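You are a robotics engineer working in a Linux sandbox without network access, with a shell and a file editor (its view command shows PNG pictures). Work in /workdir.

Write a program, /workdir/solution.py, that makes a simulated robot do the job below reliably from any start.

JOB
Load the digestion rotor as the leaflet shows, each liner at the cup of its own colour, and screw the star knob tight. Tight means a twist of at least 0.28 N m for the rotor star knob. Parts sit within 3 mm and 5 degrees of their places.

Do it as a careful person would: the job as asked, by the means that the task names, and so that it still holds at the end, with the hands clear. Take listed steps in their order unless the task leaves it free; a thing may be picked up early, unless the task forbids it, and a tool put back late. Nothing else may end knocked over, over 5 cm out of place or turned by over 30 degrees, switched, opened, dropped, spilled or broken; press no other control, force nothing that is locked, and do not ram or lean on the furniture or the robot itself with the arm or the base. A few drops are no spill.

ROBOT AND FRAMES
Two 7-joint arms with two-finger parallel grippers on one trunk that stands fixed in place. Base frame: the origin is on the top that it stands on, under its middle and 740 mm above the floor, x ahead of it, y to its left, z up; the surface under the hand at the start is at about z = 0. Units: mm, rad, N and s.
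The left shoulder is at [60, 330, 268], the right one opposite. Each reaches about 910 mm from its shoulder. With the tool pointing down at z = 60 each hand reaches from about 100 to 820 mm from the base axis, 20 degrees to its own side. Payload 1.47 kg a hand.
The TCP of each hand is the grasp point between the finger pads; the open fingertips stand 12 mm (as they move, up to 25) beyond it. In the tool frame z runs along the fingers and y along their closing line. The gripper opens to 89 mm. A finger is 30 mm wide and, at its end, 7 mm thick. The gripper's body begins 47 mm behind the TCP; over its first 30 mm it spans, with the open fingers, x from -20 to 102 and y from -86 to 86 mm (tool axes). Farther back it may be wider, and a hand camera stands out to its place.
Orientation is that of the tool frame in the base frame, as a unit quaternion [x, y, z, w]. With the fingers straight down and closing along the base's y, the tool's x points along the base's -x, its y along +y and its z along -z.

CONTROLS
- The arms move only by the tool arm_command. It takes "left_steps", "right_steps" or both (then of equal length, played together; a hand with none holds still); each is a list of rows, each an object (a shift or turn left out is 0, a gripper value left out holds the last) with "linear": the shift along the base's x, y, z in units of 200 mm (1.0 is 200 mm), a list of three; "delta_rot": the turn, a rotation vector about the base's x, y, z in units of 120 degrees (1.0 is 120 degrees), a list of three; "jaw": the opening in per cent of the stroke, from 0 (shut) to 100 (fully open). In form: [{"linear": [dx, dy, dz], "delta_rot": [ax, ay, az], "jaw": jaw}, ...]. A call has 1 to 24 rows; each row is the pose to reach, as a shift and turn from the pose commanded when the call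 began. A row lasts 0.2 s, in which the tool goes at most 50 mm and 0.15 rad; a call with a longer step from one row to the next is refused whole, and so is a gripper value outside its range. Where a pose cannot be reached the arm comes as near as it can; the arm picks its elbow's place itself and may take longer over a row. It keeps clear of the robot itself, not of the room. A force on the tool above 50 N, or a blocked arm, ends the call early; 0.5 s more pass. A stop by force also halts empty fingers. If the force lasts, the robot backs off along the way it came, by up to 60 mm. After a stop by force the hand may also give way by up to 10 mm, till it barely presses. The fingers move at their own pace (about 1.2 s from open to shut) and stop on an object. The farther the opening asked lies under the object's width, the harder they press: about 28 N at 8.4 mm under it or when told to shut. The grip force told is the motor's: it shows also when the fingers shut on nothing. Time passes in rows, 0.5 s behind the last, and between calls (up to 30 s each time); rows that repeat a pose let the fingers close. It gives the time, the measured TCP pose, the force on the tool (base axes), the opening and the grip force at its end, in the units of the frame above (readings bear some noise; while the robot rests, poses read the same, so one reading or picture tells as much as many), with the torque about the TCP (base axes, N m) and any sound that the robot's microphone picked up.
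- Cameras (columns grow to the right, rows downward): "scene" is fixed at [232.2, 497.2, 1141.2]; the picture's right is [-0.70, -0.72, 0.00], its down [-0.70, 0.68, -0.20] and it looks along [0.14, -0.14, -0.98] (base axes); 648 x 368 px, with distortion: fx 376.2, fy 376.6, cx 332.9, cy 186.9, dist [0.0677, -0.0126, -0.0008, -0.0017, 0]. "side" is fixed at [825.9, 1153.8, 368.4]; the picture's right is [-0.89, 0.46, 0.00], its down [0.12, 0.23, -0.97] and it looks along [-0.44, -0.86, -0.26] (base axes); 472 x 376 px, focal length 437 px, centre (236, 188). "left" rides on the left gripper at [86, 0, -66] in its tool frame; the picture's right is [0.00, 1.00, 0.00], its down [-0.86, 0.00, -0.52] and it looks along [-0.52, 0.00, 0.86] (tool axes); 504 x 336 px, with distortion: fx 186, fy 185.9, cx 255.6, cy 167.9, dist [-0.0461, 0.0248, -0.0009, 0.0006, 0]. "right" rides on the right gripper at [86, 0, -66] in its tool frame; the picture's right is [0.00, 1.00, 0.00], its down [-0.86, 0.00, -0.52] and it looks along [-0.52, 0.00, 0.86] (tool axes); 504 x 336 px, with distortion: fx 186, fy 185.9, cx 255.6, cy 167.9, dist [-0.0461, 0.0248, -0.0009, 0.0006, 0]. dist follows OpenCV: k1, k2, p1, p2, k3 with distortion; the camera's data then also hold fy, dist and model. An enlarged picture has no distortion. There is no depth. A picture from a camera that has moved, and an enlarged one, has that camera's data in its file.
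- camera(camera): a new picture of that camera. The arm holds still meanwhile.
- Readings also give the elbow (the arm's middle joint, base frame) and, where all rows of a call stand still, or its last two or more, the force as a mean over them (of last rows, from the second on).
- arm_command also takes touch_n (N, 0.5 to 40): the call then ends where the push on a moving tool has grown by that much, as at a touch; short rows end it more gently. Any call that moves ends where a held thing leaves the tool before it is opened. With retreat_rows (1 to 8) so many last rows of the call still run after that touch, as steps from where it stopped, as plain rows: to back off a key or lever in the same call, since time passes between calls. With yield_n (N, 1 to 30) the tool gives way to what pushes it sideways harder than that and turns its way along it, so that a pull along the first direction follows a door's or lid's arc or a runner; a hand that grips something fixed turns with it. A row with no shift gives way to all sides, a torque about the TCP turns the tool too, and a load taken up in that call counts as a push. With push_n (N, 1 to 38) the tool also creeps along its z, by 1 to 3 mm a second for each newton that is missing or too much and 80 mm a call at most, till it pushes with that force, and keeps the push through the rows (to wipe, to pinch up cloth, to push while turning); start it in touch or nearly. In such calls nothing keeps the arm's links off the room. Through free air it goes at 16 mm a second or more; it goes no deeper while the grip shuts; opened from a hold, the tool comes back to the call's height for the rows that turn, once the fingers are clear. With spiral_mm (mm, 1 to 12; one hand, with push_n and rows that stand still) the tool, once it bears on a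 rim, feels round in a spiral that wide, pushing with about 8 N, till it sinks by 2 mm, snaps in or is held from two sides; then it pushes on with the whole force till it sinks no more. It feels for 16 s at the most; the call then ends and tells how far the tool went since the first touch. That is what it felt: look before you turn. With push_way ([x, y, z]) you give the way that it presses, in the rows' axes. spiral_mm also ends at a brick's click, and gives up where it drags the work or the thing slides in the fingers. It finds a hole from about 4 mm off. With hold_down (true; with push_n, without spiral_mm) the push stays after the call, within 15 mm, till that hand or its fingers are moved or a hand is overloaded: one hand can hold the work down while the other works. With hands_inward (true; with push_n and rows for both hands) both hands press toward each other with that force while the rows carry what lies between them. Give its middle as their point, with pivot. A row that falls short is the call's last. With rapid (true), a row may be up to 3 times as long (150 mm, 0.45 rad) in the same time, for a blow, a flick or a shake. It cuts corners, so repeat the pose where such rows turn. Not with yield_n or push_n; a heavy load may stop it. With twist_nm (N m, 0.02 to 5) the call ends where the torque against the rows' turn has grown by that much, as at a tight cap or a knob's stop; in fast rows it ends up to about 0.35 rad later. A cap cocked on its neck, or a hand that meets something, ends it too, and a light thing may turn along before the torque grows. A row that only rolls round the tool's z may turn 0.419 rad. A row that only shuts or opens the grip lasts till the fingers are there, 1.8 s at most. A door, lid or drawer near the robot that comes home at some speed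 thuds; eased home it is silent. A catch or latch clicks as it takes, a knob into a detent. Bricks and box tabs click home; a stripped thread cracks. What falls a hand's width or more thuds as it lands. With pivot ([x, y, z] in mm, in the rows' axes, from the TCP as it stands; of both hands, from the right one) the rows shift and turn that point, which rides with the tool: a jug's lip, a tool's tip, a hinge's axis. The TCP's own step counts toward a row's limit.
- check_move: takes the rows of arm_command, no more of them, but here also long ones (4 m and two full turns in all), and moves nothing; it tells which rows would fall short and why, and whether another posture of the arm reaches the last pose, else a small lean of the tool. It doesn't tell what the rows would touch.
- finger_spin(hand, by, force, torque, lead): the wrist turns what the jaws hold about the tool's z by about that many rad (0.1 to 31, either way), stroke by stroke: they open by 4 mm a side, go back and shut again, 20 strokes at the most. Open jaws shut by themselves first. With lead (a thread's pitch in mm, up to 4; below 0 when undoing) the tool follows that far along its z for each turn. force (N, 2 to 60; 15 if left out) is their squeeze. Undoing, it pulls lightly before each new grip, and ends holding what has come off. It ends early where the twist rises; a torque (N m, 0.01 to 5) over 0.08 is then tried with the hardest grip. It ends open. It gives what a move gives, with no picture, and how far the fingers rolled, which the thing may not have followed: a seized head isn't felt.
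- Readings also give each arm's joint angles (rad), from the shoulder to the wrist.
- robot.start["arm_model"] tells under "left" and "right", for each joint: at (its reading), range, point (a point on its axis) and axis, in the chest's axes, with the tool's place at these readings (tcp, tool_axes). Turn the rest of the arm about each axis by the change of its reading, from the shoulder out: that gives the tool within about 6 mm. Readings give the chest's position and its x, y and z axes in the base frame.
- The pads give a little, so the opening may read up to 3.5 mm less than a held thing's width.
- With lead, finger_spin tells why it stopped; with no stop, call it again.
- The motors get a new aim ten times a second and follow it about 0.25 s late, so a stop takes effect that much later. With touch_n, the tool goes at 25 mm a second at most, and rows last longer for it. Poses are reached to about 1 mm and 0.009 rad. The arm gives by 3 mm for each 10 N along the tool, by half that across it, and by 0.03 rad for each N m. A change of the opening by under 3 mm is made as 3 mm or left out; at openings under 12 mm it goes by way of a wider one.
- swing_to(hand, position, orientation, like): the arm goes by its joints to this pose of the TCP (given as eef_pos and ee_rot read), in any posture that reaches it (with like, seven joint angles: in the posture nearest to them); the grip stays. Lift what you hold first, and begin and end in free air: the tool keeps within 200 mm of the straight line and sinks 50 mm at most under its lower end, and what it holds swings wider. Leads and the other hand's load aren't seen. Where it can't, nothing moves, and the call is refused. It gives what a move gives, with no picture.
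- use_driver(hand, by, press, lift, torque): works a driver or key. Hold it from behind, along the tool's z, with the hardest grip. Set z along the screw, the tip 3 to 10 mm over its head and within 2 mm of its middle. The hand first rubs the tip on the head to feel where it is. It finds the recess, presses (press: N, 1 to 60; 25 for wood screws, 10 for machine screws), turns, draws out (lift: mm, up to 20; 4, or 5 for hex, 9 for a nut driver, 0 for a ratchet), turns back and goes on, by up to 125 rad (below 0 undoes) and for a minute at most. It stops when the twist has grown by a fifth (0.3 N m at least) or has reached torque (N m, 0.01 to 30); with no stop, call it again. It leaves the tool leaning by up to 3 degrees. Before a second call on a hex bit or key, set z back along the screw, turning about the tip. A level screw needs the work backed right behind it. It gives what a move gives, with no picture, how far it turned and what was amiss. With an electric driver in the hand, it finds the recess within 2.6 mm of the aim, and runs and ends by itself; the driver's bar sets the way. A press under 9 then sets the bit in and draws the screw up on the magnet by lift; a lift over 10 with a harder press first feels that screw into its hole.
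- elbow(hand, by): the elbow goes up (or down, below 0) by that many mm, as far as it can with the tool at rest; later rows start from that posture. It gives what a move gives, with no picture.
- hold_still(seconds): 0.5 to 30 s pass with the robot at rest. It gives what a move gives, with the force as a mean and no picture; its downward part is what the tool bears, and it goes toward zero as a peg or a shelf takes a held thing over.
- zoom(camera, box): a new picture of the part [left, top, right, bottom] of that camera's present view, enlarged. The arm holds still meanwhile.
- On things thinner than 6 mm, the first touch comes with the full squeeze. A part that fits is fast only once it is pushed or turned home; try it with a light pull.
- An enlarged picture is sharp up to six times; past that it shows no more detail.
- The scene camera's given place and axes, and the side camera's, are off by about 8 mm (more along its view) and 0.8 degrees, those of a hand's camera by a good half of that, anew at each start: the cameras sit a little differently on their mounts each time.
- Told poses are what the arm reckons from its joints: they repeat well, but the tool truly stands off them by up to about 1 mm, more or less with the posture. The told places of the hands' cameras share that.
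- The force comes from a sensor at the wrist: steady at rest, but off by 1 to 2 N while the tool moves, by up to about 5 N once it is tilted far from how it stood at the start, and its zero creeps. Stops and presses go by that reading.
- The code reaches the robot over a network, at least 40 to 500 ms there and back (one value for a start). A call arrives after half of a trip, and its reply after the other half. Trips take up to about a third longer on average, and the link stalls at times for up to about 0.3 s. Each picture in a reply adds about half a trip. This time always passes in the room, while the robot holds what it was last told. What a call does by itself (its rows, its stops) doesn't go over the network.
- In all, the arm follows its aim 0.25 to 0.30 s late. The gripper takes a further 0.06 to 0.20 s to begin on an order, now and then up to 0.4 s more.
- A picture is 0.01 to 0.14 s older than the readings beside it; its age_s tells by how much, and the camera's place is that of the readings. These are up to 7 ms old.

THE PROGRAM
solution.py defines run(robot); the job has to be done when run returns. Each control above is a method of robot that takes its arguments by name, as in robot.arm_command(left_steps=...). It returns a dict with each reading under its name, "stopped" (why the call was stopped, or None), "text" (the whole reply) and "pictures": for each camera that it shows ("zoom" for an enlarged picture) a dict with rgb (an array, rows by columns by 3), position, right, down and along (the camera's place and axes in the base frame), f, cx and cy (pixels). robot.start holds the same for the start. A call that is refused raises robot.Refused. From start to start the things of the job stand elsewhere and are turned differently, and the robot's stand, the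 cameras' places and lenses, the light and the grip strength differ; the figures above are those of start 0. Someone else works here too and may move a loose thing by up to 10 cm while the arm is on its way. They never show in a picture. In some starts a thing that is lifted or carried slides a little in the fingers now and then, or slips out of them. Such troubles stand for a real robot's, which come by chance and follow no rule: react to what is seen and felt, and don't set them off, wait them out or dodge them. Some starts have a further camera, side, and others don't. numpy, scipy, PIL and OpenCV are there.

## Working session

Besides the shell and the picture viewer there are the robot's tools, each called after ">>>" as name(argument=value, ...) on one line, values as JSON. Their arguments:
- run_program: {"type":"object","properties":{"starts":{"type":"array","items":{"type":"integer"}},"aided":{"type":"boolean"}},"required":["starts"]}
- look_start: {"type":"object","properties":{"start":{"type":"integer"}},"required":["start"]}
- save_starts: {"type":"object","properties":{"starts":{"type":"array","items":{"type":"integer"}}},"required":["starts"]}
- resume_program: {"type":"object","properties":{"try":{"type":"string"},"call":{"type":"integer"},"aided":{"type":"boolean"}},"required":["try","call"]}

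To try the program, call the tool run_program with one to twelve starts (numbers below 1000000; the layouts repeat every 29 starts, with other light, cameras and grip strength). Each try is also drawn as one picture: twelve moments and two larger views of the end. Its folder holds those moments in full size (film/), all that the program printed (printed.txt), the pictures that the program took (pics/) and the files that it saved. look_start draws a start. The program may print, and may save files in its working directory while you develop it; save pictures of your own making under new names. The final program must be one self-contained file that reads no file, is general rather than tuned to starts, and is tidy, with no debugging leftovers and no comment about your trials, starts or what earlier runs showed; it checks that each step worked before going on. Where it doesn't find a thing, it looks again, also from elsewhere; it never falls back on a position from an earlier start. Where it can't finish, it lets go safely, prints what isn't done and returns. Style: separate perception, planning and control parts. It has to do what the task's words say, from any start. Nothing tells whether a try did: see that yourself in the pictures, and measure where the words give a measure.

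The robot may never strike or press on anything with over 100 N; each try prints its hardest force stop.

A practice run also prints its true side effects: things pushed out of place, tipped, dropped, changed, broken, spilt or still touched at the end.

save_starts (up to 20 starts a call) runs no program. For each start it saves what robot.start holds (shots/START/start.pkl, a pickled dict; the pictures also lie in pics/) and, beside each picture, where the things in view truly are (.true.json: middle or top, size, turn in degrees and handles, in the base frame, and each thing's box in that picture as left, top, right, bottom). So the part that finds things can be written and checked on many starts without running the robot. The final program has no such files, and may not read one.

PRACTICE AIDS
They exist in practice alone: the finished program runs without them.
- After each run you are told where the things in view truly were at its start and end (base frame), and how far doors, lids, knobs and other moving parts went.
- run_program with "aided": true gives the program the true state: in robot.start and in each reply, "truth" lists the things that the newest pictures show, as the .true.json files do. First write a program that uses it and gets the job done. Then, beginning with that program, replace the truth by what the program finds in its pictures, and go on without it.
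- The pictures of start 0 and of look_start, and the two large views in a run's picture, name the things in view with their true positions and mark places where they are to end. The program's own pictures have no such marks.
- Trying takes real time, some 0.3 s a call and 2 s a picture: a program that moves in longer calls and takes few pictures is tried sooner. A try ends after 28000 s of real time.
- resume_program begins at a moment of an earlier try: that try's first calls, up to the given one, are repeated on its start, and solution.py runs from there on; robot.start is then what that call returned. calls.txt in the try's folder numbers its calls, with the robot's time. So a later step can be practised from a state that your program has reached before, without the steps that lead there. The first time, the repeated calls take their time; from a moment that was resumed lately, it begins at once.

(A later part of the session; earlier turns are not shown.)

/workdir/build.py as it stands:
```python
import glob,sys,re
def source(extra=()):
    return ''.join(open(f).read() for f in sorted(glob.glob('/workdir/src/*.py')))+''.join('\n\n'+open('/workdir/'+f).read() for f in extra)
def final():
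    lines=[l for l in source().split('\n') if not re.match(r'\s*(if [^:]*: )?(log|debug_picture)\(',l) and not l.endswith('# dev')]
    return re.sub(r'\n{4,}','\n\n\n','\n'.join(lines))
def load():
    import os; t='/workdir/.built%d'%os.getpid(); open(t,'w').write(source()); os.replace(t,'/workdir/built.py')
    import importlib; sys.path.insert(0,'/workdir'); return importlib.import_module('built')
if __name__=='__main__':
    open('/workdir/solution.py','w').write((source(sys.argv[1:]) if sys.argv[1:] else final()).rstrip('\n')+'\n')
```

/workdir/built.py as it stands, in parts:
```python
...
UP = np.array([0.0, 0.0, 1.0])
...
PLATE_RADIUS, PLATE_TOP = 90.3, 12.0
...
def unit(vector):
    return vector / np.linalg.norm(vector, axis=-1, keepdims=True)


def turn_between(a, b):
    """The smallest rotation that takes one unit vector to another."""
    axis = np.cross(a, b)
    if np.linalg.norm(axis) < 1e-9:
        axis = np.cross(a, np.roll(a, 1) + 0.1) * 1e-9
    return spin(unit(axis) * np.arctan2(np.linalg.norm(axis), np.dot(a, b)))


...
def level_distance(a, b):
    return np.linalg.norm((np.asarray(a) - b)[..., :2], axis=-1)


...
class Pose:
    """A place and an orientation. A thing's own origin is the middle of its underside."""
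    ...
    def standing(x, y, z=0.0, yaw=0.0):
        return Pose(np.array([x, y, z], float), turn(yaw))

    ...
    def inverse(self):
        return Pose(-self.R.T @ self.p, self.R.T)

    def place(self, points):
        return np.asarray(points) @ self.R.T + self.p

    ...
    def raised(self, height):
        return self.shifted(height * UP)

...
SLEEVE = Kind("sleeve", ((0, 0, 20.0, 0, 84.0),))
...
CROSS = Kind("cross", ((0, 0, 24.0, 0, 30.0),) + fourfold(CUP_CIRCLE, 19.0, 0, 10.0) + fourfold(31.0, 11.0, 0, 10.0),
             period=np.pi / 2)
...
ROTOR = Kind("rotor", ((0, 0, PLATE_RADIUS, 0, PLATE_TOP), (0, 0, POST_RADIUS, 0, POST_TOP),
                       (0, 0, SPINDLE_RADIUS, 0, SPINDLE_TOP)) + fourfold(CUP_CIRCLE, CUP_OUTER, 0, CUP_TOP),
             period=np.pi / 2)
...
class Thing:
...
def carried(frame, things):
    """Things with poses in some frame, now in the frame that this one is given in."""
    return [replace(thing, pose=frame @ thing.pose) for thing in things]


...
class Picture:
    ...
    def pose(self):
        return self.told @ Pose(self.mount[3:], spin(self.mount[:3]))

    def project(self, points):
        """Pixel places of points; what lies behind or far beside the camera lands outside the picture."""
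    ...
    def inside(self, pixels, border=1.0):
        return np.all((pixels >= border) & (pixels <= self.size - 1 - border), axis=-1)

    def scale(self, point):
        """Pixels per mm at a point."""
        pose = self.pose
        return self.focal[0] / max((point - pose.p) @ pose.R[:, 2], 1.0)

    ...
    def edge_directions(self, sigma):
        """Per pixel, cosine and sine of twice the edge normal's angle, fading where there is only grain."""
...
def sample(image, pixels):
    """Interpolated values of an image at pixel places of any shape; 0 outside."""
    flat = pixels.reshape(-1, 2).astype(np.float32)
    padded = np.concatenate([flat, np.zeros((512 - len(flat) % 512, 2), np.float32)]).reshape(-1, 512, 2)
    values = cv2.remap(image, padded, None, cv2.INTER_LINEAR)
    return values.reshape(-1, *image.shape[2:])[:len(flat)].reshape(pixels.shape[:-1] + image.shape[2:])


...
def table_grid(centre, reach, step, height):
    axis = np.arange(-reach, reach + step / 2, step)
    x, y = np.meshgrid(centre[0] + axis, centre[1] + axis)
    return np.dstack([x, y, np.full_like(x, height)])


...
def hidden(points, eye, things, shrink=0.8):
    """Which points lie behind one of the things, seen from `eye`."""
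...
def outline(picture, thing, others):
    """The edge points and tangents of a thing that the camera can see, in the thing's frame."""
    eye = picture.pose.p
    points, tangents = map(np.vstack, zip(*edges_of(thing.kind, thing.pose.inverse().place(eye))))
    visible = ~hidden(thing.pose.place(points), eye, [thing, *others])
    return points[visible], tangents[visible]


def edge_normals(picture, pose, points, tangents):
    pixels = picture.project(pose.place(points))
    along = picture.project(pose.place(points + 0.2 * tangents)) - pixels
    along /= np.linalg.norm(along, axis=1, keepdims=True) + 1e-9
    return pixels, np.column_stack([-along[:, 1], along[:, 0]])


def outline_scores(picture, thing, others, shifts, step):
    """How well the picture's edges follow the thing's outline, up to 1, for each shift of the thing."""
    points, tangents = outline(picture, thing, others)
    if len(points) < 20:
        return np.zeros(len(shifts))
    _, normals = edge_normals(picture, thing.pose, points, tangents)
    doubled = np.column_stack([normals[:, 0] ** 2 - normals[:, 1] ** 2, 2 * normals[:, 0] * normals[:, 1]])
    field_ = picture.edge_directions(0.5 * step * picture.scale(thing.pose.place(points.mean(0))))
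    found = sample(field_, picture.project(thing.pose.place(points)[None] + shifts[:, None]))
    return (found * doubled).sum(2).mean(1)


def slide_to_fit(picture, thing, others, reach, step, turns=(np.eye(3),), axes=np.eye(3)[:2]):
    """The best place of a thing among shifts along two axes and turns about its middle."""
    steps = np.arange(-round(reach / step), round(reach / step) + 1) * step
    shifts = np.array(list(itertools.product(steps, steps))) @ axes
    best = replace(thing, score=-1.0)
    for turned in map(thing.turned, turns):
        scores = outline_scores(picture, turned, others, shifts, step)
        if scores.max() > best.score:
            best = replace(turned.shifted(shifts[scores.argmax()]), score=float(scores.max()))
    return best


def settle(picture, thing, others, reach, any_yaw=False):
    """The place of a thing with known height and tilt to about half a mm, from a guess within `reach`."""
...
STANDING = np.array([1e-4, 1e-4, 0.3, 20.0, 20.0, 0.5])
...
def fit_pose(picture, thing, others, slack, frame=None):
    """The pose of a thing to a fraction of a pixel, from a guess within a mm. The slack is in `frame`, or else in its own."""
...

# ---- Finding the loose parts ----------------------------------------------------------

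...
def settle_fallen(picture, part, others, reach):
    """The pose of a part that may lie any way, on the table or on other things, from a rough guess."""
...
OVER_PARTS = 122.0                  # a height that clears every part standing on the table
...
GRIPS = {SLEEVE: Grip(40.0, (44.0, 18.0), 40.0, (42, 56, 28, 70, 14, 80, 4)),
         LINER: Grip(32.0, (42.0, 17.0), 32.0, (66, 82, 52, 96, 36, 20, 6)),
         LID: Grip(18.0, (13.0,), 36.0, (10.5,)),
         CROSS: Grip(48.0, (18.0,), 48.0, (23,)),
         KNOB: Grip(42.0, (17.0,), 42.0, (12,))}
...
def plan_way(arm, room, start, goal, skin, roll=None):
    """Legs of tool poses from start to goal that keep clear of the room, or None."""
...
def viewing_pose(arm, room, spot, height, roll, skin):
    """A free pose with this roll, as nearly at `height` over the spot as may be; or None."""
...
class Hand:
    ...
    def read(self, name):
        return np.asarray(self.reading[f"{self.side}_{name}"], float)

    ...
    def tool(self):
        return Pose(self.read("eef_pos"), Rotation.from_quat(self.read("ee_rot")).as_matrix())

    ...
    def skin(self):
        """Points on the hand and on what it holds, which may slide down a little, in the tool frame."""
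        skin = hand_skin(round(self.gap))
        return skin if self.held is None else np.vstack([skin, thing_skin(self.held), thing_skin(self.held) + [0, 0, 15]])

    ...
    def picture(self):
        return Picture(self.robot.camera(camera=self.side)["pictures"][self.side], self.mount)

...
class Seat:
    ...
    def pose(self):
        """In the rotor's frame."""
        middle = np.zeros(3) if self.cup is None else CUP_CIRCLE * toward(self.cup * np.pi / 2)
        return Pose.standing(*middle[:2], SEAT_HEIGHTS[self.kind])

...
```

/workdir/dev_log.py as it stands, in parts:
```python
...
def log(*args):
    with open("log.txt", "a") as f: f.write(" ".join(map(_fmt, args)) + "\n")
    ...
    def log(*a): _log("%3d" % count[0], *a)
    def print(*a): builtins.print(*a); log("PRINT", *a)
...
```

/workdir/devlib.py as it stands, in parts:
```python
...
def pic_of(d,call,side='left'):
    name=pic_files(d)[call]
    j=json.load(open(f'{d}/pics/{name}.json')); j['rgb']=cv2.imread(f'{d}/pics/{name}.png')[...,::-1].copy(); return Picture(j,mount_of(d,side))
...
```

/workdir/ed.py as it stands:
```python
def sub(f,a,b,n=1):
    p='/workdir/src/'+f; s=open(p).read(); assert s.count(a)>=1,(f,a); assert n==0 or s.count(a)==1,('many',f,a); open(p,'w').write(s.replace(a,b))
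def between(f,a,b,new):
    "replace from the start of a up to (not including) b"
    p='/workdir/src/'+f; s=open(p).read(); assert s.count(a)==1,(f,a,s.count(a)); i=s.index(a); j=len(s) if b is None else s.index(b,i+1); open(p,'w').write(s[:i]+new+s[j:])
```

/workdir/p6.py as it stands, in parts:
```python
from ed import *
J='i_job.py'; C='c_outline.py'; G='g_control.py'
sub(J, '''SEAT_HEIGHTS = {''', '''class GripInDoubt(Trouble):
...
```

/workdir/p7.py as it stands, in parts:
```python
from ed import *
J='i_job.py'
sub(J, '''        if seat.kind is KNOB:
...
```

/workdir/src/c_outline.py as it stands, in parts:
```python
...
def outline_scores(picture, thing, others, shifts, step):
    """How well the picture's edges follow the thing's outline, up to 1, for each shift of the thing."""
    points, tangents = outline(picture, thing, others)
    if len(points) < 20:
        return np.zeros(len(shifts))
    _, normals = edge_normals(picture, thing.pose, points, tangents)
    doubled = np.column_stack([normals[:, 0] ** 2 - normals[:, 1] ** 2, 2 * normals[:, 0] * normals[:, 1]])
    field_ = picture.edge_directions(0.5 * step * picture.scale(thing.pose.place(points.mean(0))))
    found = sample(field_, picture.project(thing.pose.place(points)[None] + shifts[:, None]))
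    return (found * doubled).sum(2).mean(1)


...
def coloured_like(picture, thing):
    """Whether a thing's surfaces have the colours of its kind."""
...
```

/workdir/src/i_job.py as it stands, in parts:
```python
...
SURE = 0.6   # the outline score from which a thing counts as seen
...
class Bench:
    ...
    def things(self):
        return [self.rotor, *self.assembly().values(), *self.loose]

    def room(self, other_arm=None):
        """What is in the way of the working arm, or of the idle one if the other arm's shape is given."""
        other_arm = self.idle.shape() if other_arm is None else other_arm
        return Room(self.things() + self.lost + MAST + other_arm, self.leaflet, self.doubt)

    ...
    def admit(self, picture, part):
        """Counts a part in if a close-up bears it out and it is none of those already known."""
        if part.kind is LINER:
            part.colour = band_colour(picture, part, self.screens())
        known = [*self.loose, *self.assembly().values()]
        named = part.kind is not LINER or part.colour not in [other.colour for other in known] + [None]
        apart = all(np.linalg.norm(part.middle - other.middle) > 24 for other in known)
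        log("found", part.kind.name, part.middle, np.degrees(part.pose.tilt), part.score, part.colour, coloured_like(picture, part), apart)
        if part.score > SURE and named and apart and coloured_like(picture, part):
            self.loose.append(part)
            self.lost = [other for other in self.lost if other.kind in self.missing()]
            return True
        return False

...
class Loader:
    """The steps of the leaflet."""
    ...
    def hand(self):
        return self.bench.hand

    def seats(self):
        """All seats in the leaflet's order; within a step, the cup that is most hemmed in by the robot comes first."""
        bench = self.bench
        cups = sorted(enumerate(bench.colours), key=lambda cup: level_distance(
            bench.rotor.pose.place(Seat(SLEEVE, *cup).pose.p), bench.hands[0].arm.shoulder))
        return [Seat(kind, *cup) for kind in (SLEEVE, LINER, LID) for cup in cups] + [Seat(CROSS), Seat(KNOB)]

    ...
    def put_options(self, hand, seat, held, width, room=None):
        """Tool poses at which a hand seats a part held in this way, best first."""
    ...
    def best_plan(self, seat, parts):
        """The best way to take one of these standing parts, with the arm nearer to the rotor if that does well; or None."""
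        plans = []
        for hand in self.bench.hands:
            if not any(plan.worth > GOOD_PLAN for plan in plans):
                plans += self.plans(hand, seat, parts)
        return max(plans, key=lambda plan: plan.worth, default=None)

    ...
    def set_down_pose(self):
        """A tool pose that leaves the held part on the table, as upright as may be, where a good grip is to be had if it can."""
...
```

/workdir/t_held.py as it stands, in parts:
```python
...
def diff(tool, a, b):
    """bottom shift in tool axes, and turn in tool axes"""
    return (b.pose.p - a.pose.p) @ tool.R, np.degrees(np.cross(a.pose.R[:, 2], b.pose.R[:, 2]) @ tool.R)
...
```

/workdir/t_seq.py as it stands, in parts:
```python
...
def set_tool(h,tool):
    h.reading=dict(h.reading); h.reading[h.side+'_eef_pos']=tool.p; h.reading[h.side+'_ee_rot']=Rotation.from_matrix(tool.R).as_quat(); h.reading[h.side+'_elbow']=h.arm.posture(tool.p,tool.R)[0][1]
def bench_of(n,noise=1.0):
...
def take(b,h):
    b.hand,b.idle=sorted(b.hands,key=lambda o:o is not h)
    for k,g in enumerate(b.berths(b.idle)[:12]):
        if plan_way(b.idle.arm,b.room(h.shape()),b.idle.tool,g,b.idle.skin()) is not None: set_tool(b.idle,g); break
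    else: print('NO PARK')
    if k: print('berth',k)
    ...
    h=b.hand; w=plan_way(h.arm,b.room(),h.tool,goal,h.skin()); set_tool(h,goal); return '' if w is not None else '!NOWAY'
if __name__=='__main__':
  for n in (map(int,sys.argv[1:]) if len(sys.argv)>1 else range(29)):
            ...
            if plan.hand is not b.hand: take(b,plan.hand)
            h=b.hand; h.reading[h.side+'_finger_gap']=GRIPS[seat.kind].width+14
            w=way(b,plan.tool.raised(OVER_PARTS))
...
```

```bash
cd /workdir && rm -rf src_bak7 && cp -r src src_bak7 && python3 - <<'E'
from ed import *
between('c_outline.py','def outline_scores(','def slide_to_fit(','''def edge_scores(picture, pose, points, tangents, shifts, step):
    """How well the picture's edges follow the given ones, up to 1, for each shift of these."""
    if len(points) < 20:
        return np.zeros(len(shifts))
    _, normals = edge_normals(picture, pose, points, tangents)
    doubled = np.column_stack([normals[:, 0] ** 2 - normals[:, 1] ** 2, 2 * normals[:, 0] * normals[:, 1]])
    directions = picture.edge_directions(0.5 * step * picture.scale(pose.place(points.mean(0))))
    found = sample(directions, picture.project(pose.place(points)[None] + shifts[:, None]))
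    return (found * doubled).sum(2).mean(1)


def outline_scores(picture, thing, others, shifts, step):
    return edge_scores(picture, thing.pose, *outline(picture, thing, others), shifts, step)


''')
sub('c_outline.py','''# ---- Finding the loose parts ---''','''def see_through(picture, part, things):
    """How well edges of these things show where the part would hide them, up to 1. Where they do, the part isn't there."""
    shifts, best = table_grid((0, 0), 1.5, 0.5, 0.0).reshape(-1, 3), 0.0
    for thing in things:
        points, tangents = outline(picture, thing, [other for other in things if other is not thing])
        places = thing.pose.place(points)
        behind = hidden(places, picture.pose.p, [part]) & picture.inside(picture.project(places))
        best = max(best, edge_scores(picture, thing.pose, points[behind], tangents[behind], shifts, 0.5).max())
    return best


# ---- Finding the loose parts ---''')
E
cat > t_thru.py <<'E'
from devlib import *
import built,re
built.log=lambda *a:None
d='runs/040_start135'
rotor=Thing(ROTOR,Pose.standing(322.3,187.0,yaw=1.47))
pic=pic_of(d,12); rotor=fit_pose(pic,settle(pic,rotor,[],6),[],STANDING); print(rotor.pose.p,rotor.score)
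L=open(d+'/log.txt').read().split('\n')
for i,l in enumerate(L):
    m=re.match(r'\s*(\d+) found sleeve \[(.*?)\] (\S+) (0\.[5-9]\d)',l)
    if m and int(m.group(1))>60 and float(m.group(3))>1:
        pic=pic_of(d,int(m.group(1))); mid=np.array(m.group(2).split(),float)
        R=turn_between(UP,unit(pic.pose.p-mid))
        part=settle_fallen(pic,Thing(SLEEVE,Pose(mid-42*R[:,2],R)),[rotor],4.0)
        P,T=outline(pic,rotor,[]); 
        print(l[:70],'|',part.middle,round(part.score,2),hidden(rotor.pose.place(P),pic.pose.p,[part]).sum(),round(see_through(pic,part,[rotor]),2))
E
python3 t_thru.py
```

```text
[321.98 187.13  -0.19] 0.8941275445084595
 79 found sleeve [272.09 185.82  75.82] 9.79 0.82 None True True | [270.9  190.9   79.13] 0.81 24 0.98
108 found sleeve [253.78 208.13  96.46] 37.04 0.57 None False True | [252.65 193.09  88.82] 0.77 31 0.98
120 found sleeve [262.77 170.14  80.34] 10.87 0.62 None True True | [268.64 181.33  75.57] 0.86 24 0.97
132 found sleeve [262.63 200.94  75.68] 8.99 0.84 None True True | [269.87 200.97  76.42] 0.82 26 0.95
152 found sleeve [251.91 209.46  99.5 ] 39.24 0.59 None False True | [252.51 193.32  88.92] 0.79 33 0.97
163 found sleeve [267.31 186.98  77.15] 17.08 0.86 None True True | [267.3  187.    77.61] 0.84 28 0.97
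184 found sleeve [255.36 192.63  88.05] 17.17 0.81 None True True | [257.73 187.19  75.25] 0.83 24 0.98
198 found sleeve [262.97 220.63  81.08] 8.60 0.64 None True True | [268.2  204.71  42.  ] 0.49 27 0.94
215 found sleeve [249.58 199.59  74.7 ] 8.98 0.69 None True True | [254.24 195.38  73.47] 0.85 24 0.94
234 found sleeve [245.32 183.81  76.54] 9.11 0.65 None True True | [247.15 189.87  86.42] 0.81 28 0.97
253 found sleeve [252.18 186.56  87.92] 20.53 0.83 None True True | [250.84 190.69  88.61] 0.82 31 0.97
```

```bash
cd /workdir && python3 - <<'E'
from ed import *
sub('c_outline.py','''    if len(points) < 20:
        return np.zeros(len(shifts))
    _, normals = edge_normals(picture, pose, points''','''    _, normals = edge_normals(picture, pose, points''')
sub('c_outline.py','''    return edge_scores(picture, thing.pose, *outline(picture, thing, others), shifts, step)
''','''    points, tangents = outline(picture, thing, others)
    return edge_scores(picture, thing.pose, points, tangents, shifts, step) if len(points) >= 20 else np.zeros(len(shifts))
''')
sub('c_outline.py','''        best = max(best, edge_scores(picture, thing.pose, points[behind], tangents[behind], shifts, 0.5).max())
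''','''        if behind.sum() >= 16:
            best = max(best, edge_scores(picture, thing.pose, points[behind], tangents[behind], shifts, 0.5).max())
''')
sub('i_job.py','''        log("found", part.kind.name, part.middle, np.degrees(part.pose.tilt), part.score, part.colour, coloured_like(picture, part), apart)
        if part.score > SURE and named and apart and coloured_like(picture, part):
''','''        solid = part.stands or part.kind is CROSS or see_through(picture, part, self.things()) < 0.85
        log("found", part.kind.name, part.middle, np.degrees(part.pose.tilt), part.score, part.colour, coloured_like(picture, part), apart, "" if part.stands else see_through(picture, part, self.things()))
        if part.score > SURE and named and apart and solid and coloured_like(picture, part):
''')
E
python3 t_thru.py | cut -c70-
cat > t_expo.py <<'E'
from t_seq import *
import t_seq
def exposure(b,legs):
    h=b.hand; tools=[h.tool]+[t for leg in legs for t in leg]
    P=np.array([(t@h.held.pose).p for t in tools]); step=np.linalg.norm(np.diff(P,axis=0),axis=1)
    r=h.held.kind.radius
    rot=level_distance(P[1:],b.rotor.pose.p)<PLATE_RADIUS+r*0.8
    oth=np.zeros(len(rot),bool)
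    for t in b.loose: oth|=level_distance(P[1:],t.pose.p)<t.kind.radius+r*0.8
    return len(rot),rot.sum(),(oth&~rot).sum(),step.sum(),step[rot].sum()
if __name__=='__main__':
  tot={}
  for n in (map(int,sys.argv[1:]) if len(sys.argv)>1 else range(0,29,2)):
    if n==24: continue
    t0=time.time(); b=bench_of(n); take(b,b.hands[0]); L=Loader(b)
    set_tool(b.hand,viewing_pose(b.hand.arm,b.room(),b.rotor.pose.p,350,0,b.hand.skin()))
    for seat in L.seats():
        for i in range(3):
            plan=L.best_plan(seat,list(filter(seat.takes,b.loose)))
            if plan.hand is not b.hand: take(b,plan.hand)
            h=b.hand; set_tool(h,plan.tool.raised(OVER_PARTS))
            b.loose.remove(plan.part); h.held=replace(plan.part,pose=plan.tool.inverse()@plan.part.pose); h.reading[h.side+'_finger_gap']=GRIPS[seat.kind].width
            if plan.direct:
                o=L.put_options(h,seat,h.held,plan.width); goal=o[0][1].raised(seat.hover-(o[0][1]@h.held.pose).p[2])
                legs=plan_way(h.arm,b.room(),h.tool,goal,h.skin(),**(dict(held=h.held) if 'held' in plan_way.__code__.co_varnames else {}))
                tot.setdefault(seat.kind.name,[]).append(exposure(b,legs)); set_tool(h,goal)
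            else:
                h.width=plan.width; tool=L.set_down_pose(); set_tool(h,tool.raised(OVER_PARTS)); b.loose.append(carried(tool,[h.held])[0])
            h.held=None
            if plan.direct: b.loaded[seat]=replace(plan.part,pose=seat.pose); break
  for k,v in tot.items(): print(k,np.mean(v,axis=0))
E
time python3 t_expo.py
```

```text
70.9  190.9   79.13] 0.81 24 0.98
[252.65 193.09  88.82] 0.77 31 0.98
268.64 181.33  75.57] 0.86 24 0.97
69.87 200.97  76.42] 0.82 26 0.95
[252.51 193.32  88.92] 0.79 33 0.97
267.3  187.    77.61] 0.84 28 0.97
257.73 187.19  75.25] 0.83 24 0.98
68.2  204.71  42.  ] 0.49 27 0.94
54.24 195.38  73.47] 0.85 24 0.94
47.15 189.87  86.42] 0.81 28 0.97
250.84 190.69  88.61] 0.82 31 0.97
sleeve [ 13.84   6.54   0.46 333.65 145.02]
liner [ 12.14   5.96   0.43 292.94 130.5 ]
lid [ 12.27   5.93   0.07 354.48 159.5 ]
cross [ 15.64   5.86   0.   508.29 172.21]
knob [ 13.57   4.43   0.   418.23 131.6 ]
real	3m1.399s
user	3m1.480s
sys	0m0.044s
```

```bash
cd /workdir && python3 build.py dev_log.py && python3 -m py_compile solution.py
```

```text
(no output)
```

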